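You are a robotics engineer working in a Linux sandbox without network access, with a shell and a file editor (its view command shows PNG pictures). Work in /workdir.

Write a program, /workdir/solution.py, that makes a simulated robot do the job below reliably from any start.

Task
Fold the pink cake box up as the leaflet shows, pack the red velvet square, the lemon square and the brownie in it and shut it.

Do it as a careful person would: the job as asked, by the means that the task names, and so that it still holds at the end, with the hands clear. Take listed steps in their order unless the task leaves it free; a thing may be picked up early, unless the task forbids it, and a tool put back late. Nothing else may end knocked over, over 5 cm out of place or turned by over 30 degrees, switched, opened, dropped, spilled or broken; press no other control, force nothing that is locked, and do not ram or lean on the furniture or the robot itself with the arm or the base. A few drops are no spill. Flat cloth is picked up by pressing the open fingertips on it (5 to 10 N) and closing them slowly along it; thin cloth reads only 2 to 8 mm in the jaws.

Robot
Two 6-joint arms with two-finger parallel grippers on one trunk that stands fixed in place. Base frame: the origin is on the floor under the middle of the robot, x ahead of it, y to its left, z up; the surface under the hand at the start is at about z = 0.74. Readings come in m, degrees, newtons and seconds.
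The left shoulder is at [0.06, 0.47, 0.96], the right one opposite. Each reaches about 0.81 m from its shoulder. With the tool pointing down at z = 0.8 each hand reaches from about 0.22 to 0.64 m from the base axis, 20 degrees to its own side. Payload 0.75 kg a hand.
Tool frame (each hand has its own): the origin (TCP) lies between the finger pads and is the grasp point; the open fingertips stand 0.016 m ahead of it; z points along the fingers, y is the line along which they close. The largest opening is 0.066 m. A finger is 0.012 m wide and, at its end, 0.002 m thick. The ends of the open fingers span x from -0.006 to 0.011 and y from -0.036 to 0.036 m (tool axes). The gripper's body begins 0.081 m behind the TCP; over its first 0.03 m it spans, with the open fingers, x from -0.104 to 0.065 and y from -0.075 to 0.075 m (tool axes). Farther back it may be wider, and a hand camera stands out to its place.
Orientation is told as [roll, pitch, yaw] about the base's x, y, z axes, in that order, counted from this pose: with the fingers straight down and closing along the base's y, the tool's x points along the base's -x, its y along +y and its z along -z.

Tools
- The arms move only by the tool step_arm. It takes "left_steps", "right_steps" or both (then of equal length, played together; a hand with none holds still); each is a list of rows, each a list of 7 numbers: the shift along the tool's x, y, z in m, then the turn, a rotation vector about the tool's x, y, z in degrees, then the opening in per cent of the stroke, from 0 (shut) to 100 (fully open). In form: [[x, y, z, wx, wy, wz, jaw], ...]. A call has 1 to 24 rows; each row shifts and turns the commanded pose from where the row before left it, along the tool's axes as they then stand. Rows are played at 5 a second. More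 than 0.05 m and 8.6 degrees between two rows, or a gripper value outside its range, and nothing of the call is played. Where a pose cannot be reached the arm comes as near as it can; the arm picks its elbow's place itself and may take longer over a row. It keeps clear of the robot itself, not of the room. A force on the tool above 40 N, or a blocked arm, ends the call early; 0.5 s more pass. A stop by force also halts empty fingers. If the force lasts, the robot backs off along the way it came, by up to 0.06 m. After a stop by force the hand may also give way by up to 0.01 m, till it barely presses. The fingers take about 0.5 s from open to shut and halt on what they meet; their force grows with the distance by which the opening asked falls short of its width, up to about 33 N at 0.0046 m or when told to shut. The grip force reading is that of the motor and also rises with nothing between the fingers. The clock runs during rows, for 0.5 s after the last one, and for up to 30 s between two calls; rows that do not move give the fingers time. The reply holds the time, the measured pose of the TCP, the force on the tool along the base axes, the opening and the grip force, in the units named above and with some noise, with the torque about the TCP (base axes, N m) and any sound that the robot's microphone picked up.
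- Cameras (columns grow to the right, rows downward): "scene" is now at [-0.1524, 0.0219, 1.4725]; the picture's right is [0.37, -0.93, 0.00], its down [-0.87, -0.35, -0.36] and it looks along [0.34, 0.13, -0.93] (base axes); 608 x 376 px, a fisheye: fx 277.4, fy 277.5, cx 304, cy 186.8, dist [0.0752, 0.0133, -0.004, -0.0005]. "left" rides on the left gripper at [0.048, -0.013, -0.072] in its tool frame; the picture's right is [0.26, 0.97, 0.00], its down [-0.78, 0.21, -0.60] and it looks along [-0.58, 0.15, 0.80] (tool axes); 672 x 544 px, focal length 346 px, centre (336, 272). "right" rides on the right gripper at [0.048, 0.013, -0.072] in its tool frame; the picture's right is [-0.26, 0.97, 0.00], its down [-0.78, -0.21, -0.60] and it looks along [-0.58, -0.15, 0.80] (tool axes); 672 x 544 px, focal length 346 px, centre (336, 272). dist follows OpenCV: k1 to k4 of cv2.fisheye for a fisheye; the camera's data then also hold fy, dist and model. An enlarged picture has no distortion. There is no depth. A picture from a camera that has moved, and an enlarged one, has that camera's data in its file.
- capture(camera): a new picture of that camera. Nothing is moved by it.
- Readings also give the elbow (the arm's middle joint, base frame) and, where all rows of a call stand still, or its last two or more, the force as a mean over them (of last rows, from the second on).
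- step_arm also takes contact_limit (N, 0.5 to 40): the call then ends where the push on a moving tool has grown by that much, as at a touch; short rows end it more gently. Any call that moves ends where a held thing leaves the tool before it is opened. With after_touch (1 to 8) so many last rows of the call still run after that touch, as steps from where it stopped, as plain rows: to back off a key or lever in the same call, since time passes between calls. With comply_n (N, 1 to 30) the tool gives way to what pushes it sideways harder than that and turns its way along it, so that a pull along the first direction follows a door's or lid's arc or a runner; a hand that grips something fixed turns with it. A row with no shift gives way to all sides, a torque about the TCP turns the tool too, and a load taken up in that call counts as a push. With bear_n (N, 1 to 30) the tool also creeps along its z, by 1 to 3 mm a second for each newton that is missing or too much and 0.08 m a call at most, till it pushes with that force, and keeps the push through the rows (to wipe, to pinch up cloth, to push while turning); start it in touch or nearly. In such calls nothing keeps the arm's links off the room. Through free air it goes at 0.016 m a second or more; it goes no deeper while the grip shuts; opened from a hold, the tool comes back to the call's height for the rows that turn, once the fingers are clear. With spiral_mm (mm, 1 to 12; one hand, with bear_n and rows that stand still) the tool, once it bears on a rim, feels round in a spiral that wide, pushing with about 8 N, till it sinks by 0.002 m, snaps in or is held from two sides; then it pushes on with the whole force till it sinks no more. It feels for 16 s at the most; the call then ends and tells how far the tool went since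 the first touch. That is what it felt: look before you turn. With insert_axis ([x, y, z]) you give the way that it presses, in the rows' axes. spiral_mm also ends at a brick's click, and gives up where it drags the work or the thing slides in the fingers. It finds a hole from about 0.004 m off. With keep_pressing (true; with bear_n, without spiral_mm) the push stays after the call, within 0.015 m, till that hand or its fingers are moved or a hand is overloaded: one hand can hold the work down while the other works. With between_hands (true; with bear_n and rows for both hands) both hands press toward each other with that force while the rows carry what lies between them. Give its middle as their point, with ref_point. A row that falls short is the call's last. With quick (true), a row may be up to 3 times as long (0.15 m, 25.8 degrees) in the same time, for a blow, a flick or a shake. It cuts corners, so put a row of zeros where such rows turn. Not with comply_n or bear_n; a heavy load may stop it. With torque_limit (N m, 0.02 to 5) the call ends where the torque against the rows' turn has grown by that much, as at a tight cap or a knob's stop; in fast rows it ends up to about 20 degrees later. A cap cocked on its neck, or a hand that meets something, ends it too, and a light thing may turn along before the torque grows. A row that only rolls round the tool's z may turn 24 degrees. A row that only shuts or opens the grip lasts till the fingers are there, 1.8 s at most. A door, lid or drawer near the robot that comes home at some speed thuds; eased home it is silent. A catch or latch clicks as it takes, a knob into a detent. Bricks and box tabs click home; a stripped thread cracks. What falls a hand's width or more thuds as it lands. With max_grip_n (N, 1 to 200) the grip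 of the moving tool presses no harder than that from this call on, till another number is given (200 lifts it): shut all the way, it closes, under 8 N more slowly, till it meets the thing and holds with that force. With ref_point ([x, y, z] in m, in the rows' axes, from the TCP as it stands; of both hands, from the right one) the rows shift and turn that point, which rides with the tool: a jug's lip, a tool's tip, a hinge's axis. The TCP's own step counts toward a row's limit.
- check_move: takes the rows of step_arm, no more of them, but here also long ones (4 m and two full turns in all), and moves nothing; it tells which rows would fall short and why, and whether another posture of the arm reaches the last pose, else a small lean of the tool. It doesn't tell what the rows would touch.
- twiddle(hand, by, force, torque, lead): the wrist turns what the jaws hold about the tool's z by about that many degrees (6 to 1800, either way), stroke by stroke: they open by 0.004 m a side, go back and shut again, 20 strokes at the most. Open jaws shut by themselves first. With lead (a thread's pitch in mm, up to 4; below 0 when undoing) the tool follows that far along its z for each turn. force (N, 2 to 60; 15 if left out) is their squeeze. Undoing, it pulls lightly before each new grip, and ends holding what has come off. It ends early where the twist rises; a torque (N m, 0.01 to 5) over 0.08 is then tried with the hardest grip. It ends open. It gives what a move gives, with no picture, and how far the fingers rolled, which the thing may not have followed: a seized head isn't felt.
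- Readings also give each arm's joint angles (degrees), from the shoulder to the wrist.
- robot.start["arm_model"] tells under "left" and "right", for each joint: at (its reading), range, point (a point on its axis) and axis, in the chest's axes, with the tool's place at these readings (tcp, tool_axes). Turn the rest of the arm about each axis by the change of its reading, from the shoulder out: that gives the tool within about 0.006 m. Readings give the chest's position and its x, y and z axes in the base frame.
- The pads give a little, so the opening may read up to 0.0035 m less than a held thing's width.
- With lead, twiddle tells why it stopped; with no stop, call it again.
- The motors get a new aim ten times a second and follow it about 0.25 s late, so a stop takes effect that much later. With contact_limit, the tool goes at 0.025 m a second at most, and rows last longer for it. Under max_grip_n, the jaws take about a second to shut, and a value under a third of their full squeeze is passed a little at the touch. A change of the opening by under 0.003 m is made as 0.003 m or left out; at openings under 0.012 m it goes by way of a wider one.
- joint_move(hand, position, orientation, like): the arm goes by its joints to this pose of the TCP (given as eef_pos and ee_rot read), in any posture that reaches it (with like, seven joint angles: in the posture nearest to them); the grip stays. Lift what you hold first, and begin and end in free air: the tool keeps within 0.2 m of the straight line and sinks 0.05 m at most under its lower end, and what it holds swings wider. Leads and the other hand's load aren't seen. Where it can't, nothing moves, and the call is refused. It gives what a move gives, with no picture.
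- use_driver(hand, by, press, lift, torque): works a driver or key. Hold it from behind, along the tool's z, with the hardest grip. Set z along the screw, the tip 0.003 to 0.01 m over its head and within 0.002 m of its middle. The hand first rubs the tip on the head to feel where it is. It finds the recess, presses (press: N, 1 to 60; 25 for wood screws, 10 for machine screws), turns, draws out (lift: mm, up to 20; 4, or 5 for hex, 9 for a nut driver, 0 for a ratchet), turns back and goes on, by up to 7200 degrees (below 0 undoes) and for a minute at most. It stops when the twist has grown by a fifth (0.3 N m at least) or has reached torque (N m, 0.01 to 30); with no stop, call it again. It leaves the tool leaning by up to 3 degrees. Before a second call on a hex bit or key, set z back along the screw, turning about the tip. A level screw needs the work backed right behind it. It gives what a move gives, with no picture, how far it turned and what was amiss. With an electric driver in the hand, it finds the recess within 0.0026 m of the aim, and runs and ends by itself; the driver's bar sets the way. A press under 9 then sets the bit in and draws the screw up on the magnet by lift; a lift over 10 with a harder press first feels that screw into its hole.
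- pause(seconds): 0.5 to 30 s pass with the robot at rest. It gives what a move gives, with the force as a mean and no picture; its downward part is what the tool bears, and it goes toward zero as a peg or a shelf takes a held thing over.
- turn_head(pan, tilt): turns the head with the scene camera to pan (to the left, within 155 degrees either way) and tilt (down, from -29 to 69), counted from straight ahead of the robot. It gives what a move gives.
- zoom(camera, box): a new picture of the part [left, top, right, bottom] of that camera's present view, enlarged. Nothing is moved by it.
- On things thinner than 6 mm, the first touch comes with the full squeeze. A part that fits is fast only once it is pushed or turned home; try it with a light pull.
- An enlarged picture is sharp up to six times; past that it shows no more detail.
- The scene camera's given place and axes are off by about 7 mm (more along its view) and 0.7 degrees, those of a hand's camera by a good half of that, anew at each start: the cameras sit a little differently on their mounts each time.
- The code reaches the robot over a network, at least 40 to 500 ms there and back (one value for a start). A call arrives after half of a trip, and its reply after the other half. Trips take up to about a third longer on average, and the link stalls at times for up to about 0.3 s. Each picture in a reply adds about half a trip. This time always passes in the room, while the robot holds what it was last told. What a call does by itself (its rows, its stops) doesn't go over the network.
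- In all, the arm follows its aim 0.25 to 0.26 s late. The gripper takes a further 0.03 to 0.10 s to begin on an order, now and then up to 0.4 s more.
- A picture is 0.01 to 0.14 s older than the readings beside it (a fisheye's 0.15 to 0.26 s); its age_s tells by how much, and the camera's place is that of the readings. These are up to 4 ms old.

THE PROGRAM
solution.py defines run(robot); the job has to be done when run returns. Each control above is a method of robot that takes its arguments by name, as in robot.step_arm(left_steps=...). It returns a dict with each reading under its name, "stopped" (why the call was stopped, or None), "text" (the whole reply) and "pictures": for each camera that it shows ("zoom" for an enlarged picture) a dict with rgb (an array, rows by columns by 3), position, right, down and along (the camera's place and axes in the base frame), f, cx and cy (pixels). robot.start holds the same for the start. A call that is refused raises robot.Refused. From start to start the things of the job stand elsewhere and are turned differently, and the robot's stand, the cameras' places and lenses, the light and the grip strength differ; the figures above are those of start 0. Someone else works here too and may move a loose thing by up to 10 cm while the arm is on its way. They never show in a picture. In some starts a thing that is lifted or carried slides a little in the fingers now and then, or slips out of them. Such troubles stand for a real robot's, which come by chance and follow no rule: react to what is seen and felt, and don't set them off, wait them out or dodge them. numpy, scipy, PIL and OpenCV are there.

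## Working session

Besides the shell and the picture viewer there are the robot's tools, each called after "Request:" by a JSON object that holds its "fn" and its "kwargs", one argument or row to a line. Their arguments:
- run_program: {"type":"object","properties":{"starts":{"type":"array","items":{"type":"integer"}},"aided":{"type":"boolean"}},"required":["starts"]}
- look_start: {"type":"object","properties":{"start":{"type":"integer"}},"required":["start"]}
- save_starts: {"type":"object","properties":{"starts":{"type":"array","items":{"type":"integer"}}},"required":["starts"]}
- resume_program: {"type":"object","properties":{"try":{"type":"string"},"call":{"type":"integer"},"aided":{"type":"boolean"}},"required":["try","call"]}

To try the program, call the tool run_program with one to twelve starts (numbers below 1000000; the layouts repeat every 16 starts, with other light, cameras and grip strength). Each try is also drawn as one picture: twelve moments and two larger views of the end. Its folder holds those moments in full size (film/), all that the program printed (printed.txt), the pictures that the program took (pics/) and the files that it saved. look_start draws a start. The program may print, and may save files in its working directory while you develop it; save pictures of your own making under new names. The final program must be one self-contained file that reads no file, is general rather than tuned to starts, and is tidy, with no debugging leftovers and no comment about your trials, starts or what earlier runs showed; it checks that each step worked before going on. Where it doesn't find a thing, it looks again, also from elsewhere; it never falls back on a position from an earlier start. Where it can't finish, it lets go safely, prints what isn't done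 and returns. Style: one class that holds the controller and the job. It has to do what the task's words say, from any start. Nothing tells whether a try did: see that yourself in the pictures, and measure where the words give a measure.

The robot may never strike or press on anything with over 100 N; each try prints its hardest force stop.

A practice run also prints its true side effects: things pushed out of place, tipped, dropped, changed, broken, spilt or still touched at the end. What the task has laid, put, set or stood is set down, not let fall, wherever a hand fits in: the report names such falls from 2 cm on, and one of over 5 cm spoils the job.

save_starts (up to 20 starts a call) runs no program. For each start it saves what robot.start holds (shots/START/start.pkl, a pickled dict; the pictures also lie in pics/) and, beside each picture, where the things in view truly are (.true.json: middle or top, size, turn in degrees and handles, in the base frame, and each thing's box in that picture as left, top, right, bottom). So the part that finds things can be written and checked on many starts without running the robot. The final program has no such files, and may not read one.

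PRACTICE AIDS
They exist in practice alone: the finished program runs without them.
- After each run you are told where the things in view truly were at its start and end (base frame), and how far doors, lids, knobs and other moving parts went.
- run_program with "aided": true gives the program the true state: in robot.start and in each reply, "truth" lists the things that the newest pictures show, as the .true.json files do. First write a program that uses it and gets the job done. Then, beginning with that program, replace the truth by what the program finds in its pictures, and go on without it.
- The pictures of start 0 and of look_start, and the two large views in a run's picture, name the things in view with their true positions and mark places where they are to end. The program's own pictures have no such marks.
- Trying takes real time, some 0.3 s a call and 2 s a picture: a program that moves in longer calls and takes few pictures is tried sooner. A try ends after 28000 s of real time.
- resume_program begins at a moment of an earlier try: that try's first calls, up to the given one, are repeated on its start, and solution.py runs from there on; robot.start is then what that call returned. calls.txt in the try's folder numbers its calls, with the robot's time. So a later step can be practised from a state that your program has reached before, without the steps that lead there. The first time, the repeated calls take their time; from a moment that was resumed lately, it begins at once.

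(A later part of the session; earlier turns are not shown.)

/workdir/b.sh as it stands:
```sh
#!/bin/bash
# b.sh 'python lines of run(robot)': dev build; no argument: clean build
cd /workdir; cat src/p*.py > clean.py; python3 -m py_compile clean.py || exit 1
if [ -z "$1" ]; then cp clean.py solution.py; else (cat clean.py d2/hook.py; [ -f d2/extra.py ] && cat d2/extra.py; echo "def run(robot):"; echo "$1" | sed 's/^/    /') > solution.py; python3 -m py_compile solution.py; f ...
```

```bash
cd /workdir; for f in runs/1{10,18,33,42,49}_*/log.txt; do n=$(grep -c "gather_cake" $f); [ $n -gt 0 ] && { echo "$f $n"; grep -A1 -E "gather_cake" $f | grep -v '^--' | paste - - | sed -E 's/ERR\[[^]]*\]//; s/ +/ /g' | cut -c1-150; }; done | head -70; ls runs/1{10,18,33,42,49}_*/log.txt | wc -l
```

```text
runs/110_start12/log.txt 2
#498 gather_cake l | | -6,1,2 	 red 3,-1,0 (1,-3,0) | lem 5,48,-1 (3,48,-1) | bro 6,-59,3 (6,-59,5)
#507 gather_cake b | | -6,-1,2 	 red 4,-1,0 (1,-3,0) | lem 6,47,0 (4,47,-6) | bro 8,-49,2 (6,-50,4)
runs/110_start14/log.txt 2
#580 gather_cake l | | -1,6,-1 	 red 5,1,0 (2,1,0) | lem 5,47,0 (4,46,-7) | bro 8,-60,4 (7,-58,5)
#592 gather_cake b | | -2,3,-1 	 red 5,0,-1 (2,1,-0) | lem 6,47,-1 (3,45,-0) | bro 11,-50,3 (10,-48,8)
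runs/110_start16/log.txt 2
#552 gather_cake l | | -2,1,-0 	 red 6,-1,0 (3,0,0) | lem 5,49,-1 (4,48,-8) | bro 3,-61,1 (3,-60,4)
#562 gather_cake b | | -2,0,0 	 red 5,0,1 (3,-1,1) | lem 5,49,-1 (4,49,6) | bro 6,-50,-1 (7,-51,-0)
runs/110_start19/log.txt 2
#500 gather_cake l | | -2,2,-0 	 red 7,-1,0 (7,-2,0) | lem 7,51,-3 (7,50,3) | bro 7,-59,4 (6,-59,9)
#508 gather_cake b | | -3,-1,0 	 red 8,-1,0 (5,-0,-0) | lem 8,51,-4 (6,50,-9) | bro 9,-50,3 (9,-50,3)
runs/110_start2/log.txt 2
#496 gather_cake l | | -11,3,0 	 red 6,1,0 (3,-0,1) | lem 9,49,-4 (6,50,-4) | bro 2,-58,1 (1,-57,5)
#508 gather_cake b | | -11,2,0 	 red 6,1,0 (4,-0,1) | lem 9,49,-4 (6,50,-4) | bro 3,-50,0 (3,-49,6)
runs/110_start21/log.txt 2
#511 gather_cake l | | 0,-2,0 	 red 2,6,0 (-1,7,1) | lem 9,56,-5 (6,57,-5) | bro 8,-53,2 (7,-53,1)
#522 gather_cake l | | 0,0,-0 	 red 2,4,0 (-1,5,0) | lem 11,50,0 (8,48,-1) | bro 8,-53,3 (7,-52,1)
runs/110_start27/log.txt 1
#513 gather_cake b | | 0,3,0 	 red 8,-4,0 (5,-3,1) | lem 10,53,-4 (7,53,-8) | bro 7,-52,3 (6,-51,9)
runs/110_start7/log.txt 2
#544 gather_cake l | | -2,0,1 	 red 2,2,0 (-1,1,0) | lem 7,49,-1 (6,49,-8) | bro 6,-55,2 (4,-54,4)
#556 gather_cake b | | -2,-3,1 	 red 1,3,1 (-1,1,0) | lem 7,50,-1 (5,49,-7) | bro 7,-48,1 (6,-48,6)
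runs/118_start17/log.txt 2
#591 gather_cake l | | -10,5,-2 	 red 9,-2,0 (8,-3,1) | lem 10,51,-5 (8,50,-10) | bro 1,-62,4 (1,-60,3)
#601 gather_cake b | | -10,4,-1 	 red 9,-3,0 (8,-3,0) | lem 10,50,-5 (8,50,-10) | bro 1,-54,4 (-1,-53,12)
runs/118_start20/log.txt 1
#588 gather_cake l | | -7,3,1 	 red 5,2,0 (2,3,-1) | lem 10,53,-4 (8,52,1) | bro 3,-57,0 (3,-52,0)
runs/118_start22/log.txt 2
#486 gather_cake l | | -11,-3,-0 	 red 5,-2,0 (3,-3,0) | lem 2,50,-1 (2,49,-6) | bro 3,-56,1 (3,-56,5)
#496 gather_cake b | | -12,-6,-0 	 red 4,-2,0 (3,-1,1) | lem 3,50,-1 (2,50,6) | bro 3,-50,1 (4,-51,0)
runs/118_start24/log.txt 1
#521 gather_cake l | | 0,1,-0 	 red 7,3,0 (5,2,-1) | lem 7,49,-1 (5,50,-2) | bro 4,-55,2 (3,-54,2)
runs/118_start25/log.txt 2
#520 gather_cake l | | -9,3,1 	 red 4,2,-1 (2,4,-1) | lem 7,49,-4 (4,50,-3) | bro 5,-58,3 (5,-57,7)
#529 gather_cake b | | -10,2,1 	 red 5,2,-1 (2,2,-1) | lem 6,48,-4 (4,50,-3) | bro 7,-50,4 (6,-49,8)
runs/118_start26/log.txt 2
#483 gather_cake l | | -10,4,-1 	 red 3,1,1 (4,2,1) | lem 5,47,2 (3,47,9) | bro 4,-57,2 (4,-56,7)
#491 gather_cake b | | -10,3,-1 	 red 4,1,1 (1,-0,1) | lem 5,47,2 (4,47,9) | bro 6,-48,0 (5,-47,2)
runs/118_start29/log.txt 2
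#536 gather_cake l | | -2,6,-0 	 red 4,2,0 (2,2,0) | lem 11,49,-2 (9,48,-8) | bro 5,-56,2 (4,-56,6)
#547 gather_cake b | | -2,6,-0 	 red 4,2,0 (2,2,0) | lem 11,49,-2 (9,48,3) | bro 5,-48,4 (5,-47,7)
runs/118_start31/log.txt 1
#487 gather_cake l | | -9,3,0 	 red 5,5,1 (3,6,1) | lem 4,52,-1 (2,52,-8) | bro 5,-54,1 (4,-53,6)
runs/133_start32/log.txt 2
#569 gather_cake l | | -9,1,-1 	 red 6,1,0 (3,2,-0) | lem 11,50,-5 (8,49,-5) | bro 7,-58,2 (6,-58,2)
#578 gather_cake b | | -10,-3,-0 	 red 6,1,0 (3,2,0) | lem 11,50,-5 (8,51,-5) | bro 8,-46,1 (7,-46,3)
runs/133_start33/log.txt 2
#554 gather_cake l | | -6,3,-1 	 red 8,-3,0 (5,-3,1) | lem 10,53,-4 (7,51,-4) | bro 3,-62,2 (2,-61,2)
#564 gather_cake b | | -6,4,-0 	 red 8,-4,0 (5,-3,1) | lem 11,52,-5 (7,53,-4) | bro 3,-55,1 (3,-54,1)
runs/133_start34/log.txt 2
#529 gather_cake l | | -5,2,-4 	 red 6,2,0 (3,3,0) | lem 10,50,-4 (7,48,-5) | bro 5,-55,2 (4,-55,6)
#540 gather_cake b | | -6,0,-3 	 red 5,1,0 (3,3,0) | lem 11,50,-5 (8,49,1) | bro 6,-48,0 (6,-48,2)
runs/133_start35/log.txt 2
#580 gather_cake l | | -10,-2,-0 	 red 7,0,0 (5,-1,0) | lem 9,49,-4 (8,49,3) | bro 4,-54,2 (4,-54,6)
#589 gather_cake b | | -10,-2,-0 	 red 7,1,0 (5,-0,0) | lem 9,50,-4 (7,49,3) | bro 5,-49,1 (5,-50,2)
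runs/133_start37/log.txt 2
#500 gather_cake l | | -3,-2,-0 	 red 5,3,0 (2,1,0) | lem 7,51,-3 (6,50,-9) | bro 1,-57,1 (1,-56,-1)
#512 gather_cake b | | -3,-4,-0 	 red 5,2,0 (2,1,0) | lem 7,50,-3 (6,50,4) | bro 0,-50,0 (1,-49,5)
runs/133_start38/log.txt 2
#524 gather_cake l | | -9,0,2 	 red 4,0,1 (2,-1,1) | lem 4,49,-1 (4,49,5) | bro 2,-58,0 (1,-57,4)
#533 gather_cake b | | -9,-1,2 	 red 4,-1,1 (2,-1,1) | lem 4,49,-1 (3,49,-7) | bro 3,-52,0 (2,-52,3)
runs/133_start39/log.txt 3
#511 gather_cake l | | -9,-9,-2 	 red 4,0,0 (1,1,-1) | lem 12,56,-6 (9,57,-6) | bro 4,-56,2 (3,-55,5)
#519 gather_cake l | | -9,-8,-2 	 red 5,0,0 (1,-1,1) | lem 14,46,-2 (10,47,-2) | bro 4,-56,2 (4,-56,5)
#528 gather_cake b | | -9,-12,-1 	 red 3,0,0 (3,1,9) | lem 13,46,-2 (11,46,-7) | bro 4,-46,0 (4,-47,5)
runs/133_start40/log.txt 2
#500 gather_cake l | | -9,3,-1 	 red 3,1,0 (0,0,1) | lem 12,48,-3 (9,47,-3) | bro 8,-56,2 (8,-54,1)
#511 gather_cake b | | -9,1,-0 	 red 3,2,1 (1,0,0) | lem 11,48,-3 (9,49,-2) | bro 8,-52,2 (7,-52,2)
runs/133_start41/log.txt 2
42
```

```bash
cd /workdir; ./b.sh; awk 'length>120' solution.py; python3 -m pyflakes solution.py 2>&1 | head; grep -n "#" solution.py | grep -v -- "-----" | cut -c1-150; grep -n -i -E "truth|pickle|open\(|start [0-9]|trial|debug" solution.py; rm -rf src_153; cp -r src src_153; md5sum solution.py
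```

```text
python3.13: No module named pyflakes
22:TABLE = 0.74                            # m
23:CARD = 2.8                              # mm, thickness of the board
24:WORK_PLACE = np.array([0.37, 0., 0.])   # x, y (m) and heading (rad) at which the box is folded
25:EAR_IN = 42                             # degrees; from there on the side wall pushes an ear home
26:LID_SHUT = 82                           # degrees
29:STROKE = 66.                            # mm, widest opening of the jaws
30:TIP = np.array([0.0022, 0., 0.016])     # middle of the fingertips' ends, from the TCP
31:POINT_DOWN = np.diag([-1., 1., -1.])    # tool axes at roll = pitch = yaw = 0
32:JOINTS = [0, 1, 3, 4, 5, 6]             # those of the seven readings that move
33:STIFFNESS = np.array([70., 200., 260., 12., 40., 10.])              # N m / rad
34:FRICTION = np.radians([0.14, 0.9, 0.37, 0.14, 0.2, 0.15])           # lag of each joint
35:SAG = np.radians([0, 2.66, 1.45, 4.5, 2.6, 0])                      # for a metre of the weight's lever
36:# Spread of an arm's unknowns: joint offsets, tip offset, base offset, bending under its weight.
39:# Boxes that hold the open gripper: lowest and highest corner, from the fingertips (mm, tool axes).
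45:# Where the hands' cameras view the flat blank from: u, v, z (mm), roll, pitch and spin (degrees).
50:# A waypoint: middle of the fingertips (mm), tool axes, opening (mm), force (N) and moment (N m).
55:# A cake square: its height (mm), its top's colour as a multiple of the table's, how far the tints
56:# of that colour may be off, and its slot in the box (left, right or middle).
61:CAKE_HALF = 23.                         # mm, half a square's side
62:CAKE_HELD = 38.                         # mm; jaws that read less have lost their cake
324:    # A shadow may lie across the top, so the colour of its rim counts too, once the rim is roughly known.
420:            arm.limits[4, 0] = 0        # the wrist never flips over
920:        # If that fits badly, the box may have been pushed away, with the step done or not.
1205:            # A push close to the creases, against the ears' spring, breaks the top one; else the inner takes all.
1219:        # With the wrist leaning inward, the closing jaws also lift the tab over the floor.
1230:        # A wall that isn't locked springs open between the fingers and would lift the box with them.
1254:        # The hand leans less than the wall does, to stay clear of the robot's platform.
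1370:        # The flap is curled while the lid is still upright, so that the push goes down through the box.
3e515c1d286a4bb32c7b06dca74f9244  solution.py
```

Request:
{"fn": "run_program", "kwargs": {
  "starts": [116,117,118,119,120,121,122,123]
}}

```text
start 116: the program ran to its end; ended at 1587 s after 651 calls; force stops 0; side effects: none; picture: runs/153_start116/film.png
truly, at the start (base frame, m): pink cake box middle [0.344, -0.013, 0.741], turned -74.0 degrees; red velvet square middle [0.379, 0.278, 0.755], turned -54.0 degrees; pink cake box inside top [0.348, -0.012, 0.743], turned -74.0 degrees; lemon square middle [0.47, 0.243, 0.754], turned -130.0 degrees; brownie middle [0.396, -0.29, 0.752], turned 150.0 degrees; pink cake box right outer wall middle [0.383, -0.145, 0.741], turned to -0.0 degrees (shut 90.0, open 0.0); pink cake box right front ear middle [0.31, -0.152, 0.741], turned to -0.0 degrees (shut 90.0, open 0.0); pink cake box front wall middle [0.274, -0.033, 0.741], turned to -0.0 degrees (shut 90.0, open 0.0); pink cake box right wall top middle [0.392, -0.176, 0.741], turned to -0.0 degrees (shut 90.0, open 0.0); pink cake box left wall top middle [0.296, 0.15, 0.741], turned to -0.0 degrees (shut 90.0, open 0.0); pink cake box right back ear middle [0.447, -0.111, 0.741], turned to 0.0 degrees (shut 90.0, open 0.0); pink cake box left outer wall middle [0.305, 0.119, 0.741], turned to -0.0 degrees (shut 90.0, open 0.0); pink cake box back wall middle [0.414, 0.008, 0.741], turned to -0.0 degrees (shut 90.0, open 0.0); pink cake box left inner wall middle [0.287, 0.18, 0.741], turned to -0.0 degrees (shut 90.0, open 0.0); pink cake box left back ear middle [0.377, 0.126, 0.741], turned to 0.0 degrees (shut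 90.0, open 0.0); pink cake box right inner wall middle [0.401, -0.206, 0.741], turned to -0.0 degrees (shut 90.0, open 0.0)
truly, at the end (base frame, m): pink cake box middle [0.349, -0.006, 0.741], turned -90.0 degrees; butter cube middle [0.315, -0.433, 0.757], turned -85.0 degrees; butter plate middle [0.315, -0.46, 0.744], turned -90.0 degrees; butter cube middle [0.315, -0.487, 0.757], turned -94.0 degrees; creaming paddle middle [0.445, -0.46, 0.786], turned 0.0 degrees; push pop lid middle [0.43, 0.473, 0.754], turned -90.0 degrees; push pop lid middle [0.52, 0.473, 0.754], turned -90.0 degrees; swirl-topped sponge middle [0.437, 0.572, 0.766], turned -90.0 degrees; pink cake box right wall top middle [0.35, -0.111, 0.8], turned to 85.7 degrees (shut 90.0, open 0.0); pink cake box left wall top middle [0.348, 0.099, 0.8], turned to 83.8 degrees (shut 90.0, open 0.0); pink cake box right outer wall middle [0.35, -0.115, 0.771], turned to 89.5 degrees (shut 90.0, open 0.0); pink cake box left outer wall middle [0.348, 0.102, 0.771], turned to 89.5 degrees (shut 90.0, open 0.0); pink cake box right front ear middle [0.324, -0.111, 0.769], turned to 89.3 degrees (shut 90.0, open 0.0); pink cake box left front ear middle [0.322, 0.099, 0.769], turned to 89.3 degrees (shut 90.0, open 0.0); pink cake box right inner wall middle [0.349, -0.108, 0.772], turned to 93.6 degrees (shut 90.0, open 0.0); pink cake box left inner wall middle [0.348, 0.095, 0.772], turned to 95.5 degrees (shut 90.0, open 0.0)
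truly, parts that move: pink cake box right outer wall turns from 90 (shut) to 0 (open) degrees: -0 at the start, -0.1 to 90.6 on the way, 89.5 at the end; pink cake box right front ear turns from 90 (shut) to 0 (open) degrees: -0 at the start, -0.7 to 128.8 on the way, 89.3 at the end; pink cake box front wall turns from 90 (shut) to 0 (open) degrees: -0 at the start, -0 to 121.9 on the way, 90.5 at the end; pink cake box right wall top turns from 90 (shut) to 0 (open) degrees: -0 at the start, -1.4 to 104.3 on the way, 85.7 at the end; pink cake box left wall top turns from 90 (shut) to 0 (open) degrees: -0 at the start, -0.7 to 104.5 on the way, 83.8 at the end; pink cake box right back ear turns from 90 (shut) to 0 (open) degrees: 0 at the start, -26.1 to 133.1 on the way, 89.3 at the end; pink cake box left outer wall turns from 90 (shut) to 0 (open) degrees: -0 at the start, -0.1 to 90.6 on the way, 89.5 at the end; pink cake box back wall turns from 90 (shut) to 0 (open) degrees: -0 at the start, -0 to 93.4 on the way, 68.7 at the end
park_cake: the lemon square was not between the fingers
pack_cake: the arm was stopped: stopped in row 6 (left hand): the held thing left the tool; the commanded pose is now the measured one

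start 117: the program ran to its end; ended at 1382 s after 607 calls; force stops 0; side effects: none; picture: runs/153_start117/film.png
truly, at the start (base frame, m): pink cake box middle [0.335, 0.01, 0.741], turned -100.0 degrees; red velvet square middle [0.286, 0.252, 0.755], turned 4.0 degrees; pink cake box inside top [0.339, 0.009, 0.743], turned -100.0 degrees; lemon square middle [0.524, 0.233, 0.754], turned 53.0 degrees; brownie middle [0.48, -0.317, 0.752], turned -157.0 degrees; pink cake box left wall top middle [0.364, 0.177, 0.741], turned to -0.0 degrees (shut 90.0, open 0.0); pink cake box left outer wall middle [0.359, 0.145, 0.741], turned to -0.0 degrees (shut 90.0, open 0.0); pink cake box left inner wall middle [0.37, 0.208, 0.741], turned to -0.0 degrees (shut 90.0, open 0.0); pink cake box left back ear middle [0.427, 0.12, 0.741], turned to 0.0 degrees (shut 90.0, open 0.0); pink cake box left front ear middle [0.286, 0.144, 0.741], turned to -0.0 degrees (shut 90.0, open 0.0); pink cake box left lid wing middle [0.497, 0.101, 0.741], turned to 0.0 degrees (shut 90.0, open 0.0); pink cake box back wall middle [0.407, -0.003, 0.741], turned to -0.0 degrees (shut 90.0, open 0.0); pink cake box front wall middle [0.264, 0.022, 0.741], turned to -0.0 degrees (shut 90.0, open 0.0); pink cake box lid middle [0.478, -0.015, 0.741], turned to -0.0 degrees (shut 90.0, open 0.0); pink cake box right outer wall middle [0.312, -0.126, 0.741], turned to -0.0 degrees (shut 90.0, open 0.0); pink cake box right wall top middle [0.306, -0.157, 0.741], turned to -0.0 degrees (shut 90.0, open 0.0)
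truly, at the end (base frame, m): pink cake box middle [0.369, 0.003, 0.741], turned -91.0 degrees; butter cube middle [0.315, -0.433, 0.757], turned -85.0 degrees; butter plate middle [0.315, -0.46, 0.744], turned -90.0 degrees; butter cube middle [0.315, -0.487, 0.757], turned -94.0 degrees; creaming paddle middle [0.445, -0.46, 0.786], turned 0.0 degrees; push pop lid middle [0.43, 0.473, 0.754], turned -90.0 degrees; swirl-topped sponge middle [0.437, 0.572, 0.766], turned -90.0 degrees; pink cake box left wall top middle [0.371, 0.109, 0.8], turned to 87.6 degrees (shut 90.0, open 0.0); pink cake box left outer wall middle [0.371, 0.112, 0.771], turned to 89.5 degrees (shut 90.0, open 0.0); pink cake box right wall top middle [0.367, -0.102, 0.8], turned to 87.1 degrees (shut 90.0, open 0.0); pink cake box left front ear middle [0.345, 0.109, 0.769], turned to 89.3 degrees (shut 90.0, open 0.0); pink cake box left inner wall middle [0.371, 0.105, 0.772], turned to 91.7 degrees (shut 90.0, open 0.0); pink cake box left lid wing middle [0.372, 0.099, 0.777], turned to 94.0 degrees (shut 90.0, open 0.0); pink cake box right outer wall middle [0.366, -0.105, 0.771], turned to 89.5 degrees (shut 90.0, open 0.0); pink cake box right front ear middle [0.341, -0.101, 0.769], turned to 89.3 degrees (shut 90.0, open 0.0); pink cake box right inner wall middle [0.367, -0.098, 0.772], turned to 92.2 degrees (shut 90.0, open 0.0)
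truly, parts that move: pink cake box left wall top turns from 90 (shut) to 0 (open) degrees: -0 at the start, -1.5 to 105.8 on the way, 87.6 at the end; pink cake box left outer wall turns from 90 (shut) to 0 (open) degrees: -0 at the start, -0.1 to 90.6 on the way, 89.5 at the end; pink cake box left inner wall turns from 90 (shut) to 0 (open) degrees: -0 at the start, -0 to 112.6 on the way, 91.7 at the end; pink cake box left back ear turns from 90 (shut) to 0 (open) degrees: 0 at the start, -20.9 to 132.2 on the way, 89.3 at the end; pink cake box left front ear turns from 90 (shut) to 0 (open) degrees: -0 at the start, -0.4 to 137.1 on the way, 89.3 at the end; pink cake box left lid wing turns from 90 (shut) to 0 (open) degrees: 0 at the start, 0 to 172 on the way, 94 at the end; pink cake box back wall turns from 90 (shut) to 0 (open) degrees: -0 at the start, -0 to 91.4 on the way, 67.4 at the end; pink cake box front wall turns from 90 (shut) to 0 (open) degrees: -0 at the start, -0 to 122.4 on the way, 90.6 at the end

start 118: the program ran to its end; ended at 1518 s after 645 calls; force stops 1, the hardest at 41 N; side effects: none; picture: runs/153_start118/film.png
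truly, at the start (base frame, m): pink cake box middle [0.334, -0.056, 0.741], turned -74.0 degrees; red velvet square middle [0.399, 0.254, 0.755], turned -17.0 degrees; pink cake box inside top [0.338, -0.055, 0.743], turned -74.0 degrees; lemon square middle [0.297, 0.242, 0.754], turned 77.0 degrees; brownie middle [0.281, -0.306, 0.752], turned -174.0 degrees; pink cake box left wall top middle [0.286, 0.107, 0.741], turned to -0.0 degrees (shut 90.0, open 0.0); pink cake box left back ear middle [0.368, 0.083, 0.741], turned to 0.0 degrees (shut 90.0, open 0.0); pink cake box left inner wall middle [0.277, 0.137, 0.741], turned to -0.0 degrees (shut 90.0, open 0.0); pink cake box left outer wall middle [0.295, 0.076, 0.741], turned to -0.0 degrees (shut 90.0, open 0.0); pink cake box left lid wing middle [0.439, 0.098, 0.741], turned to 0.0 degrees (shut 90.0, open 0.0); pink cake box left front ear middle [0.231, 0.043, 0.741], turned to -0.0 degrees (shut 90.0, open 0.0); pink cake box front wall middle [0.264, -0.077, 0.741], turned to -0.0 degrees (shut 90.0, open 0.0); pink cake box back wall middle [0.404, -0.035, 0.741], turned to -0.0 degrees (shut 90.0, open 0.0); pink cake box lid middle [0.473, -0.015, 0.741], turned to -0.0 degrees (shut 90.0, open 0.0); pink cake box right front ear middle [0.301, -0.195, 0.741], turned to -0.0 degrees (shut 90.0, open 0.0); pink cake box right outer wall middle [0.373, -0.188, 0.741], turned to -0.0 degrees (shut 90.0, open 0.0)
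truly, at the end (base frame, m): pink cake box middle [0.361, -0.005, 0.742], turned -86.0 degrees; push pop lid middle [0.38, 0.423, 0.754], turned -90.0 degrees; butter cube middle [0.265, -0.483, 0.757], turned -85.0 degrees; creaming paddle middle [0.395, -0.51, 0.786], turned 0.0 degrees; push pop lid middle [0.47, 0.423, 0.754], turned -90.0 degrees; swirl-topped sponge middle [0.387, 0.522, 0.766], turned -90.0 degrees; butter plate middle [0.265, -0.51, 0.744], turned -90.0 degrees; butter cube middle [0.265, -0.537, 0.757], turned -94.0 degrees; flat-topped sponge middle [0.463, 0.522, 0.761], turned -90.0 degrees; sponge board middle [0.425, 0.56, 0.744], turned -90.0 degrees; flat-topped sponge middle [0.387, 0.598, 0.761], turned -90.0 degrees; pink cake box right wall top middle [0.368, -0.11, 0.8], turned to 90.0 degrees (shut 90.0, open 0.0); pink cake box left wall top middle [0.354, 0.1, 0.799], turned to 94.9 degrees (shut 90.0, open 0.0); creaming tub lid middle [0.545, -0.515, 0.757], turned -90.0 degrees; swirl-topped sponge middle [0.463, 0.598, 0.766], turned -90.0 degrees; pink cake box right front ear middle [0.343, -0.112, 0.769], turned to 89.3 degrees (shut 90.0, open 0.0)
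truly, parts that move: pink cake box left wall top turns from 90 (shut) to 0 (open) degrees: -0 at the start, -1.5 to 104.8 on the way, 94.9 at the end; pink cake box left back ear turns from 90 (shut) to 0 (open) degrees: 0 at the start, -18 to 133.4 on the way, 89.3 at the end; pink cake box left inner wall turns from 90 (shut) to 0 (open) degrees: -0 at the start, -0 to 115.4 on the way, 84.4 at the end; pink cake box left outer wall turns from 90 (shut) to 0 (open) degrees: -0 at the start, -0.1 to 90.6 on the way, 89.5 at the end; pink cake box left lid wing turns from 90 (shut) to 0 (open) degrees: 0 at the start, 0 to 172 on the way, 94.6 at the end; pink cake box left front ear turns from 90 (shut) to 0 (open) degrees: -0 at the start, -0.4 to 141 on the way, 89.3 at the end; pink cake box front wall turns from 90 (shut) to 0 (open) degrees: -0 at the start, -0 to 122.4 on the way, 90.6 at the end; pink cake box back wall turns from 90 (shut) to 0 (open) degrees: -0 at the start, -0 to 94.7 on the way, 68.6 at the end
squeeze_front: the front wall does not give
On the way out: the arm was stopped: stopped in row 2 (right hand): the force on the tool passed its limit at 41 N (the readings are from after the stop); the commanded pose is now the measured one

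start 119: the program ran to its end; ended at 1319 s after 571 calls; force stops 0; side effects: none; picture: runs/153_start119/film.png
truly, at the start (base frame, m): pink cake box middle [0.347, -0.011, 0.741], turned -82.0 degrees; red velvet square middle [0.338, 0.334, 0.755], turned 145.0 degrees; pink cake box inside top [0.351, -0.011, 0.743], turned -82.0 degrees; lemon square middle [0.418, 0.264, 0.754], turned 124.0 degrees; brownie middle [0.433, -0.307, 0.752], turned -84.0 degrees; pink cake box right outer wall middle [0.367, -0.147, 0.741], turned to -0.0 degrees (shut 90.0, open 0.0); pink cake box right wall top middle [0.371, -0.179, 0.741], turned to -0.0 degrees (shut 90.0, open 0.0); pink cake box right back ear middle [0.436, -0.124, 0.741], turned to 0.0 degrees (shut 90.0, open 0.0); pink cake box right inner wall middle [0.376, -0.211, 0.741], turned to 0.0 degrees (shut 90.0, open 0.0); pink cake box right front ear middle [0.294, -0.144, 0.741], turned to -0.0 degrees (shut 90.0, open 0.0); pink cake box right lid wing middle [0.506, -0.108, 0.741], turned to 0.0 degrees (shut 90.0, open 0.0); pink cake box back wall middle [0.42, -0.001, 0.741], turned to -0.0 degrees (shut 90.0, open 0.0); pink cake box front wall middle [0.275, -0.021, 0.741], turned to -0.0 degrees (shut 90.0, open 0.0); pink cake box lid middle [0.491, 0.009, 0.741], turned to -0.0 degrees (shut 90.0, open 0.0); pink cake box left front ear middle [0.259, 0.101, 0.741], turned to -0.0 degrees (shut 90.0, open 0.0); pink cake box left outer wall middle [0.328, 0.125, 0.741], turned to -0.0 degrees (shut 90.0, open 0.0)
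truly, at the end (base frame, m): pink cake box middle [0.349, 0.001, 0.741], turned -87.0 degrees; butter cube middle [0.315, -0.433, 0.757], turned -85.0 degrees; butter plate middle [0.315, -0.46, 0.744], turned -90.0 degrees; butter cube middle [0.315, -0.487, 0.757], turned -94.0 degrees; creaming paddle middle [0.445, -0.46, 0.786], turned 0.0 degrees; push pop lid middle [0.43, 0.473, 0.754], turned -90.0 degrees; swirl-topped sponge middle [0.437, 0.572, 0.766], turned -90.0 degrees; pink cake box right wall top middle [0.355, -0.104, 0.8], turned to 87.0 degrees (shut 90.0, open 0.0); pink cake box left wall top middle [0.342, 0.106, 0.8], turned to 86.6 degrees (shut 90.0, open 0.0); pink cake box right outer wall middle [0.355, -0.108, 0.771], turned to 89.5 degrees (shut 90.0, open 0.0); pink cake box right front ear middle [0.329, -0.106, 0.769], turned to 89.3 degrees (shut 90.0, open 0.0); pink cake box left outer wall middle [0.342, 0.109, 0.771], turned to 89.5 degrees (shut 90.0, open 0.0); pink cake box right inner wall middle [0.355, -0.101, 0.772], turned to 92.2 degrees (shut 90.0, open 0.0); pink cake box left front ear middle [0.317, 0.104, 0.769], turned to 89.3 degrees (shut 90.0, open 0.0); pink cake box right lid wing middle [0.356, -0.095, 0.777], turned to 92.3 degrees (shut 90.0, open 0.0); pink cake box left inner wall middle [0.343, 0.102, 0.772], turned to 92.7 degrees (shut 90.0, open 0.0)
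truly, parts that move: pink cake box right outer wall turns from 90 (shut) to 0 (open) degrees: -0 at the start, -0.3 to 90.6 on the way, 89.5 at the end; pink cake box right wall top turns from 90 (shut) to 0 (open) degrees: -0 at the start, -3.7 to 106.1 on the way, 87 at the end; pink cake box right back ear turns from 90 (shut) to 0 (open) degrees: 0 at the start, -24.1 to 133.6 on the way, 89.3 at the end; pink cake box right inner wall turns from 90 (shut) to 0 (open) degrees: 0 at the start, 0 to 116.4 on the way, 92.2 at the end; pink cake box right front ear turns from 90 (shut) to 0 (open) degrees: -0 at the start, -0 to 127.9 on the way, 89.3 at the end; pink cake box right lid wing turns from 90 (shut) to 0 (open) degrees: 0 at the start, -15 to 172 on the way, 92.3 at the end; pink cake box back wall turns from 90 (shut) to 0 (open) degrees: -0 at the start, -0 to 97.9 on the way, 67.1 at the end; pink cake box front wall turns from 90 (shut) to 0 (open) degrees: -0 at the start, -0 to 122 on the way, 90.6 at the end

start 120: the program ran to its end; ended at 1274 s after 570 calls; force stops 0; side effects: none; picture: runs/153_start120/film.png
truly, at the start (base frame, m): pink cake box middle [0.413, -0.035, 0.741], turned -80.0 degrees; red velvet square middle [0.308, 0.24, 0.755], turned 134.0 degrees; pink cake box inside top [0.417, -0.034, 0.743], turned -80.0 degrees; lemon square middle [0.501, 0.222, 0.754], turned 172.0 degrees; brownie middle [0.337, -0.419, 0.752], turned 106.0 degrees; pink cake box left inner wall middle [0.376, 0.163, 0.741], turned to -0.0 degrees (shut 90.0, open 0.0); pink cake box left wall top middle [0.382, 0.132, 0.741], turned to -0.0 degrees (shut 90.0, open 0.0); pink cake box left front ear middle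 [0.32, 0.074, 0.741], turned to -0.0 degrees (shut 90.0, open 0.0); pink cake box left outer wall middle [0.388, 0.1, 0.741], turned to -0.0 degrees (shut 90.0, open 0.0); pink cake box left back ear middle [0.461, 0.1, 0.741], turned to 0.0 degrees (shut 90.0, open 0.0); pink cake box right front ear middle [0.365, -0.169, 0.741], turned to -0.0 degrees (shut 90.0, open 0.0); pink cake box front wall middle [0.341, -0.048, 0.741], turned to -0.0 degrees (shut 90.0, open 0.0); pink cake box left lid wing middle [0.533, 0.107, 0.741], turned to 0.0 degrees (shut 90.0, open 0.0); pink cake box right outer wall middle [0.438, -0.17, 0.741], turned to -0.0 degrees (shut 90.0, open 0.0); pink cake box right wall top middle [0.444, -0.202, 0.741], turned to -0.0 degrees (shut 90.0, open 0.0); pink cake box back wall middle [0.485, -0.021, 0.741], turned to -0.0 degrees (shut 90.0, open 0.0)
truly, at the end (base frame, m): pink cake box middle [0.361, -0.003, 0.741], turned -91.0 degrees; push pop lid middle [0.43, 0.373, 0.754], turned -90.0 degrees; swirl-topped sponge middle [0.437, 0.472, 0.766], turned -90.0 degrees; butter cube middle [0.315, -0.533, 0.757], turned -85.0 degrees; push pop lid middle [0.52, 0.373, 0.754], turned -90.0 degrees; butter plate middle [0.315, -0.56, 0.744], turned -90.0 degrees; flat-topped sponge middle [0.513, 0.472, 0.761], turned -90.0 degrees; flat-topped sponge middle [0.437, 0.548, 0.761], turned -90.0 degrees; sponge board middle [0.475, 0.51, 0.744], turned -90.0 degrees; creaming paddle middle [0.445, -0.56, 0.786], turned 0.0 degrees; butter cube middle [0.315, -0.587, 0.757], turned -94.0 degrees; pink cake box left wall top middle [0.363, 0.102, 0.799], turned to 93.3 degrees (shut 90.0, open 0.0); pink cake box right wall top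 middle [0.359, -0.108, 0.8], turned to 85.0 degrees (shut 90.0, open 0.0); pink cake box left outer wall middle [0.364, 0.105, 0.771], turned to 89.5 degrees (shut 90.0, open 0.0); pink cake box left front ear middle [0.338, 0.102, 0.769], turned to 89.3 degrees (shut 90.0, open 0.0); pink cake box right outer wall middle [0.359, -0.112, 0.771], turned to 89.5 degrees (shut 90.0, open 0.0)
truly, parts that move: pink cake box left inner wall turns from 90 (shut) to 0 (open) degrees: -0 at the start, -0 to 113.2 on the way, 86 at the end; pink cake box left wall top turns from 90 (shut) to 0 (open) degrees: -0 at the start, -1.5 to 105.4 on the way, 93.3 at the end; pink cake box left front ear turns from 90 (shut) to 0 (open) degrees: -0 at the start, -0.5 to 139.3 on the way, 89.3 at the end; pink cake box left outer wall turns from 90 (shut) to 0 (open) degrees: -0 at the start, -0.1 to 90.6 on the way, 89.5 at the end; pink cake box left back ear turns from 90 (shut) to 0 (open) degrees: 0 at the start, -23 to 134.6 on the way, 89.3 at the end; pink cake box right front ear turns from 90 (shut) to 0 (open) degrees: -0 at the start, -0.2 to 130.3 on the way, 89.3 at the end; pink cake box front wall turns from 90 (shut) to 0 (open) degrees: -0 at the start, -0 to 121.7 on the way, 89.1 at the end; pink cake box left lid wing turns from 90 (shut) to 0 (open) degrees: 0 at the start, 0 to 172 on the way, 92 at the end

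start 121: the program ran to its end; ended at 1670 s after 640 calls; force stops 0; side effects: none; picture: runs/153_start121/film.png
truly, at the start (base frame, m): pink cake box middle [0.342, 0.0, 0.741], turned -70.0 degrees; red velvet square middle [0.431, 0.288, 0.755], turned -36.0 degrees; pink cake box inside top [0.346, 0.001, 0.743], turned -70.0 degrees; lemon square middle [0.355, 0.249, 0.754], turned 86.0 degrees; brownie middle [0.306, -0.29, 0.752], turned -101.0 degrees; pink cake box left back ear middle [0.366, 0.14, 0.741], turned to 0.0 degrees (shut 90.0, open 0.0); pink cake box left lid wing middle [0.437, 0.16, 0.741], turned to 0.0 degrees (shut 90.0, open 0.0); pink cake box left wall top middle [0.284, 0.159, 0.741], turned to -0.0 degrees (shut 90.0, open 0.0); pink cake box left inner wall middle [0.273, 0.188, 0.741], turned to -0.0 degrees (shut 90.0, open 0.0); pink cake box left outer wall middle [0.295, 0.129, 0.741], turned to -0.0 degrees (shut 90.0, open 0.0); pink cake box left front ear middle [0.233, 0.091, 0.741], turned to -0.0 degrees (shut 90.0, open 0.0); pink cake box back wall middle [0.411, 0.025, 0.741], turned to -0.0 degrees (shut 90.0, open 0.0); pink cake box lid middle [0.478, 0.049, 0.741], turned to -0.0 degrees (shut 90.0, open 0.0); pink cake box front wall middle [0.274, -0.026, 0.741], turned to -0.0 degrees (shut 90.0, open 0.0); pink cake box right front ear middle [0.318, -0.141, 0.741], turned to -0.0 degrees (shut 90.0, open 0.0); pink cake box tuck flap middle [0.542, 0.073, 0.741], turned to -0.0 degrees (shut 90.0, open 0.0)
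truly, at the end (base frame, m): pink cake box middle [0.351, -0.008, 0.742], turned -87.0 degrees; butter cube middle [0.315, -0.433, 0.757], turned -85.0 degrees; butter plate middle [0.315, -0.46, 0.744], turned -90.0 degrees; butter cube middle [0.315, -0.487, 0.757], turned -94.0 degrees; creaming paddle middle [0.445, -0.46, 0.786], turned 0.0 degrees; push pop lid middle [0.43, 0.473, 0.754], turned -90.0 degrees; swirl-topped sponge middle [0.437, 0.572, 0.766], turned -90.0 degrees; pink cake box right wall top middle [0.358, -0.113, 0.799], turned to 90.5 degrees (shut 90.0, open 0.0); pink cake box left wall top middle [0.345, 0.097, 0.799], turned to 94.9 degrees (shut 90.0, open 0.0); pink cake box right outer wall middle [0.358, -0.116, 0.771], turned to 89.5 degrees (shut 90.0, open 0.0); pink cake box right front ear middle [0.332, -0.114, 0.769], turned to 89.3 degrees (shut 90.0, open 0.0); pink cake box left outer wall middle [0.345, 0.101, 0.771], turned to 89.5 degrees (shut 90.0, open 0.0); pink cake box right inner wall middle [0.358, -0.109, 0.771], turned to 88.8 degrees (shut 90.0, open 0.0); pink cake box left front ear middle [0.32, 0.096, 0.769], turned to 89.3 degrees (shut 90.0, open 0.0); pink cake box left inner wall middle [0.345, 0.093, 0.771], turned to 84.4 degrees (shut 90.0, open 0.0); pink cake box right lid wing middle [0.359, -0.103, 0.777], turned to 95.1 degrees (shut 90.0, open 0.0)
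truly, parts that move: pink cake box left back ear turns from 90 (shut) to 0 (open) degrees: 0 at the start, -20.6 to 128.7 on the way, 89.3 at the end; pink cake box left lid wing turns from 90 (shut) to 0 (open) degrees: 0 at the start, 0 to 172 on the way, 95.4 at the end; pink cake box left wall top turns from 90 (shut) to 0 (open) degrees: -0 at the start, -1.5 to 104.8 on the way, 94.9 at the end; pink cake box left inner wall turns from 90 (shut) to 0 (open) degrees: -0 at the start, -0 to 113.4 on the way, 84.4 at the end; pink cake box left outer wall turns from 90 (shut) to 0 (open) degrees: -0 at the start, -0.1 to 90.6 on the way, 89.5 at the end; pink cake box left front ear turns from 90 (shut) to 0 (open) degrees: -0 at the start, -0 to 143.1 on the way, 89.3 at the end; pink cake box back wall turns from 90 (shut) to 0 (open) degrees: -0 at the start, -0 to 95.1 on the way, 68.4 at the end; pink cake box lid turns from 90 (shut) to 0 (open) degrees: -0 at the start, -0.3 to 91.5 on the way, 91.5 at the end

start 122: the program ran to its end; ended at 1338 s after 603 calls; force stops 0; side effects: none; picture: runs/153_start122/film.png
truly, at the start (base frame, m): pink cake box middle [0.303, 0.033, 0.741], turned -88.0 degrees; red velvet square middle [0.379, 0.292, 0.755], turned -137.0 degrees; pink cake box inside top [0.307, 0.033, 0.743], turned -88.0 degrees; lemon square middle [0.563, 0.298, 0.754], turned 59.0 degrees; brownie middle [0.319, -0.297, 0.752], turned 73.0 degrees; pink cake box right outer wall middle [0.308, -0.104, 0.741], turned to -0.0 degrees (shut 90.0, open 0.0); pink cake box right front ear middle [0.236, -0.093, 0.741], turned to -0.0 degrees (shut 90.0, open 0.0); pink cake box right wall top middle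 [0.309, -0.137, 0.741], turned to -0.0 degrees (shut 90.0, open 0.0); pink cake box right back ear middle [0.379, -0.088, 0.741], turned to 0.0 degrees (shut 90.0, open 0.0); pink cake box front wall middle [0.231, 0.031, 0.741], turned to -0.0 degrees (shut 90.0, open 0.0); pink cake box right inner wall middle [0.31, -0.168, 0.741], turned to 0.0 degrees (shut 90.0, open 0.0); pink cake box back wall middle [0.376, 0.036, 0.741], turned to -0.0 degrees (shut 90.0, open 0.0); pink cake box right lid wing middle [0.451, -0.08, 0.741], turned to 0.0 degrees (shut 90.0, open 0.0); pink cake box lid middle [0.448, 0.038, 0.741], turned to -0.0 degrees (shut 90.0, open 0.0); pink cake box left inner wall middle [0.297, 0.234, 0.741], turned to 0.0 degrees (shut 90.0, open 0.0); pink cake box left wall top middle [0.298, 0.203, 0.741], turned to -0.0 degrees (shut 90.0, open 0.0)
truly, at the end (base frame, m): pink cake box middle [0.354, 0.01, 0.741], turned -91.0 degrees; butter cube middle [0.315, -0.433, 0.757], turned -85.0 degrees; butter plate middle [0.315, -0.46, 0.744], turned -90.0 degrees; butter cube middle [0.315, -0.487, 0.757], turned -94.0 degrees; creaming paddle middle [0.445, -0.46, 0.786], turned 0.0 degrees; push pop lid middle [0.43, 0.473, 0.754], turned -90.0 degrees; swirl-topped sponge middle [0.437, 0.572, 0.766], turned -90.0 degrees; pink cake box left wall top middle [0.356, 0.116, 0.8], turned to 88.0 degrees (shut 90.0, open 0.0); pink cake box left outer wall middle [0.356, 0.119, 0.771], turned to 89.5 degrees (shut 90.0, open 0.0); pink cake box left front ear middle [0.33, 0.116, 0.769], turned to 89.3 degrees (shut 90.0, open 0.0); pink cake box left inner wall middle [0.356, 0.112, 0.772], turned to 91.3 degrees (shut 90.0, open 0.0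); pink cake box left lid wing middle [0.358, 0.106, 0.777], turned to 93.6 degrees (shut 90.0, open 0.0); pink cake box right wall top middle [0.353, -0.095, 0.8], turned to 85.8 degrees (shut 90.0, open 0.0); pink cake box right outer wall middle [0.353, -0.098, 0.771], turned to 89.5 degrees (shut 90.0, open 0.0); pink cake box right front ear middle [0.327, -0.094, 0.769], turned to 89.3 degrees (shut 90.0, open 0.0); pink cake box right inner wall middle [0.353, -0.091, 0.772], turned to 93.5 degrees (shut 90.0, open 0.0)
truly, parts that move: pink cake box right outer wall turns from 90 (shut) to 0 (open) degrees: -0 at the start, -0.1 to 90.6 on the way, 89.5 at the end; pink cake box right front ear turns from 90 (shut) to 0 (open) degrees: -0 at the start, -1.7 to 129.3 on the way, 89.3 at the end; pink cake box right wall top turns from 90 (shut) to 0 (open) degrees: -0 at the start, -1.5 to 105.3 on the way, 85.8 at the end; pink cake box right back ear turns from 90 (shut) to 0 (open) degrees: 0 at the start, -22.8 to 134.4 on the way, 89.3 at the end; pink cake box front wall turns from 90 (shut) to 0 (open) degrees: -0 at the start, -0 to 122.5 on the way, 90.6 at the end; pink cake box right inner wall turns from 90 (shut) to 0 (open) degrees: 0 at the start, 0 to 112.9 on the way, 93.5 at the end; pink cake box back wall turns from 90 (shut) to 0 (open) degrees: -0 at the start, -0 to 96.6 on the way, 67.5 at the end; pink cake box right lid wing turns from 90 (shut) to 0 (open) degrees: 0 at the start, -13.6 to 172 on the way, 91.9 at the end

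start 123: the program ran to its end; ended at 1257 s after 580 calls; force stops 0; side effects: none; picture: runs/153_start123/film.png
truly, at the start (base frame, m): pink cake box middle [0.319, -0.016, 0.741], turned -82.0 degrees; red velvet square middle [0.329, 0.267, 0.755], turned -53.0 degrees; pink cake box inside top [0.323, -0.016, 0.743], turned -82.0 degrees; lemon square middle [0.465, 0.267, 0.754], turned 84.0 degrees; brownie middle [0.424, -0.316, 0.752], turned -95.0 degrees; pink cake box right outer wall middle [0.338, -0.152, 0.741], turned to -0.0 degrees (shut 90.0, open 0.0); pink cake box right back ear middle [0.407, -0.129, 0.741], turned to 0.0 degrees (shut 90.0, open 0.0); push pop lid middle [0.47, 0.423, 0.754], turned -90.0 degrees; pink cake box back wall middle [0.392, -0.006, 0.741], turned to -0.0 degrees (shut 90.0, open 0.0); pink cake box right front ear middle [0.266, -0.149, 0.741], turned to -0.0 degrees (shut 90.0, open 0.0); pink cake box right wall top middle [0.343, -0.184, 0.741], turned to -0.0 degrees (shut 90.0, open 0.0); pink cake box front wall middle [0.247, -0.026, 0.741], turned to -0.0 degrees (shut 90.0, open 0.0); push pop lid middle [0.38, 0.423, 0.754], turned -90.0 degrees; pink cake box right inner wall middle [0.347, -0.216, 0.741], turned to 0.0 degrees (shut 90.0, open 0.0); pink cake box right lid wing middle [0.478, -0.113, 0.741], turned to 0.0 degrees (shut 90.0, open 0.0); pink cake box lid middle [0.462, 0.004, 0.741], turned to -0.0 degrees (shut 90.0, open 0.0)
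truly, at the end (base frame, m): pink cake box middle [0.354, -0.002, 0.741], turned -90.0 degrees; push pop lid middle [0.38, 0.423, 0.754], turned -90.0 degrees; butter cube middle [0.265, -0.483, 0.757], turned -85.0 degrees; creaming paddle middle [0.395, -0.51, 0.786], turned 0.0 degrees; push pop lid middle [0.47, 0.423, 0.754], turned -90.0 degrees; swirl-topped sponge middle [0.387, 0.522, 0.766], turned -90.0 degrees; butter plate middle [0.265, -0.51, 0.744], turned -90.0 degrees; butter cube middle [0.265, -0.537, 0.757], turned -94.0 degrees; flat-topped sponge middle [0.463, 0.522, 0.761], turned -90.0 degrees; sponge board middle [0.425, 0.56, 0.744], turned -90.0 degrees; flat-topped sponge middle [0.387, 0.598, 0.761], turned -90.0 degrees; pink cake box right wall top middle [0.355, -0.107, 0.8], turned to 85.9 degrees (shut 90.0, open 0.0); pink cake box left wall top middle [0.353, 0.103, 0.799], turned to 92.4 degrees (shut 90.0, open 0.0); swirl-topped sponge middle [0.463, 0.598, 0.766], turned -90.0 degrees; pink cake box right outer wall middle [0.355, -0.111, 0.771], turned to 89.5 degrees (shut 90.0, open 0.0); pink cake box right front ear middle [0.33, -0.107, 0.769], turned to 89.3 degrees (shut 90.0, open 0.0)
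truly, parts that move: pink cake box right outer wall turns from 90 (shut) to 0 (open) degrees: -0 at the start, -0.1 to 90.6 on the way, 89.5 at the end; pink cake box right back ear turns from 90 (shut) to 0 (open) degrees: 0 at the start, -24 to 131.9 on the way, 89.3 at the end; pink cake box back wall turns from 90 (shut) to 0 (open) degrees: -0 at the start, -0 to 94.3 on the way, 67.7 at the end; pink cake box right front ear turns from 90 (shut) to 0 (open) degrees: -0 at the start, -0 to 126.3 on the way, 89.3 at the end; pink cake box right wall top turns from 90 (shut) to 0 (open) degrees: -0 at the start, -1.4 to 105.5 on the way, 85.9 at the end; pink cake box front wall turns from 90 (shut) to 0 (open) degrees: -0 at the start, -0 to 121.8 on the way, 90.6 at the end; pink cake box right inner wall turns from 90 (shut) to 0 (open) degrees: 0 at the start, 0 to 116.1 on the way, 93.3 at the end; pink cake box right lid wing turns from 90 (shut) to 0 (open) degrees: 0 at the start, -16.7 to 172 on the way, 91.7 at the end
```

```bash
cd /workdir; md5sum solution.py; cat d2/endv.py; python3 d2/endv.py 153
```

```text
3e515c1d286a4bb32c7b06dca74f9244  solution.py
"""endv.py RUN: for each start, the last zoom before shutting (cakes in the box) is hard to name, so: last side view + last head zoom"""
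import sys,glob,os,cv2,numpy as np
rows=[]
for d in sorted(glob.glob('/workdir/runs/%s_start*'%sys.argv[1])):
    P=sorted(glob.glob(d+'/pics/*.png'),key=lambda f:int(os.path.basename(f).split('_')[0]))
    L=[f for f in P if f.endswith('left.png')]; Z=[f for f in P if f.endswith('zoom.png')]
    n=lambda f:int(os.path.basename(f).split('_')[0])
    k=1
    while k<len(L) and n(L[-k])-n(L[-k-1])<22: k+=1
    before=[f for f in Z if n(f)<n(L[-k])][-2]
    a=cv2.imread(L[-1])[60:460,136:536]; b=cv2.imread(before); h=b.shape[0]; b=b[h//8:-h//8,h//8:-h//8]
    t=np.vstack([cv2.resize(x,(250,250),interpolation=cv2.INTER_AREA) for x in(b,a)]); cv2.putText(t,d.split('start')[1],(3,16),0,.55,(255,255,255),2); rows.append(t)
cv2.imwrite('/tmp/m.png',np.hstack(rows))
```

View /tmp/m.png

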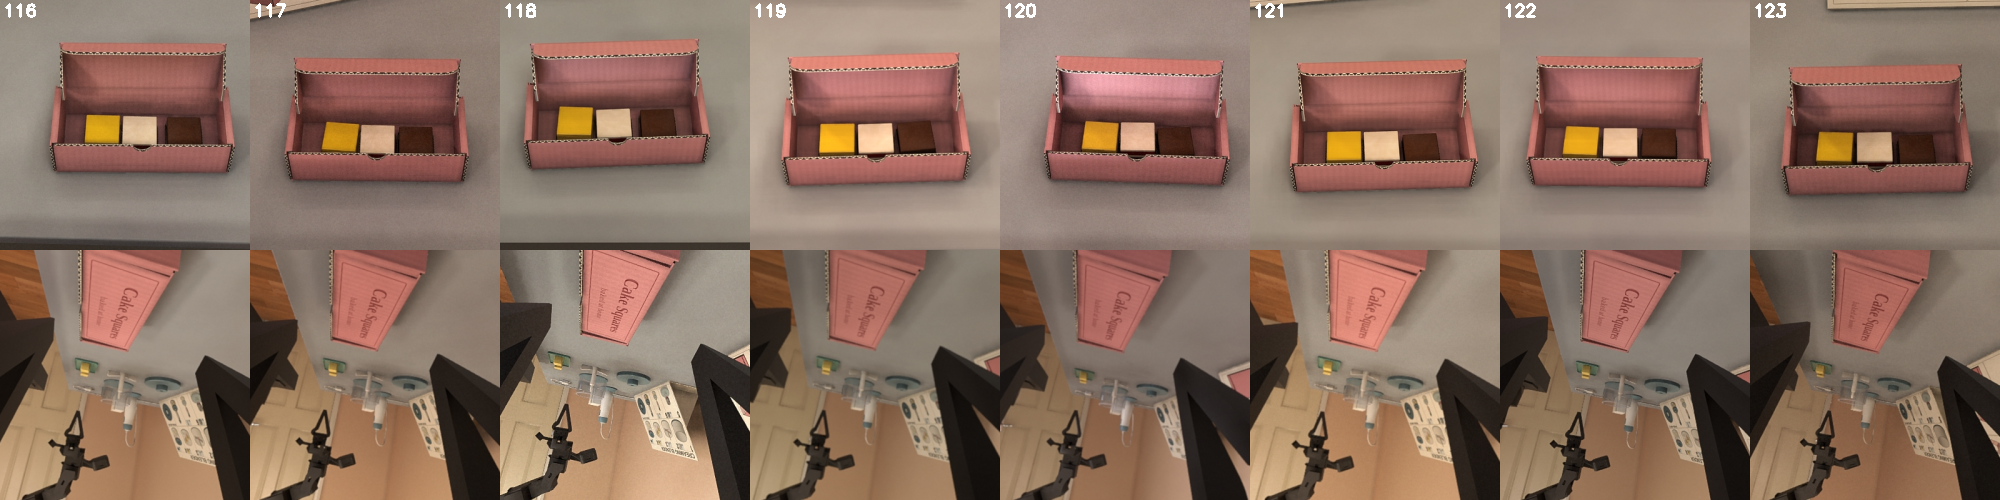

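```bash
cd /workdir; d=runs/153_start116; ls $d | head; grep -n -i -E "left the tool|stopped|thud" $d/calls.txt | head; head -3 $d/calls.txt | cut -c1-200; wc -l $d/calls.txt; ls $d/pics | grep png | tr '\n' ' ' | cut -c1-2500
```

```text
calls.txt
film
film.png
pics
printed.txt
solution.py
1 1.0 s joint_move
2 2.1 s joint_move
3 5.7 s step_arm
651 runs/153_start116/calls.txt
000_left.png 000_right.png 000_scene.png 006_scene.png 007_zoom.png 014_left.png 015_right.png 020_left.png 021_right.png 025_left.png 026_right.png 034_left.png 035_right.png 039_left.png 040_right.png 044_left.png 045_right.png 052_left.png 053_right.png 061_left.png 062_right.png 065_zoom.png 066_zoom.png 067_zoom.png 075_left.png 079_left.png 087_left.png 089_left.png 096_zoom.png 097_zoom.png 103_right.png 126_zoom.png 127_zoom.png 134_left.png 150_zoom.png 151_zoom.png 156_left.png 174_zoom.png 184_zoom.png 209_zoom.png 223_zoom.png 235_zoom.png 248_zoom.png 260_zoom.png 277_zoom.png 286_zoom.png 303_zoom.png 326_zoom.png 335_zoom.png 353_zoom.png 370_zoom.png 384_zoom.png 404_zoom.png 423_zoom.png 438_zoom.png 457_zoom.png 477_zoom.png 488_zoom.png 501_zoom.png 514_zoom.png 528_zoom.png 532_left.png 548_zoom.png 555_right.png 570_zoom.png 585_zoom.png 592_left.png 606_zoom.png 607_zoom.png 613_left.png 630_zoom.png 641_zoom.png 656_zoom.png 671_zoom.png 681_zoom.png 690_zoom.png 692_left.png 703_zoom.png 705_left.png 713_zoom.png 715_left.png 
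```

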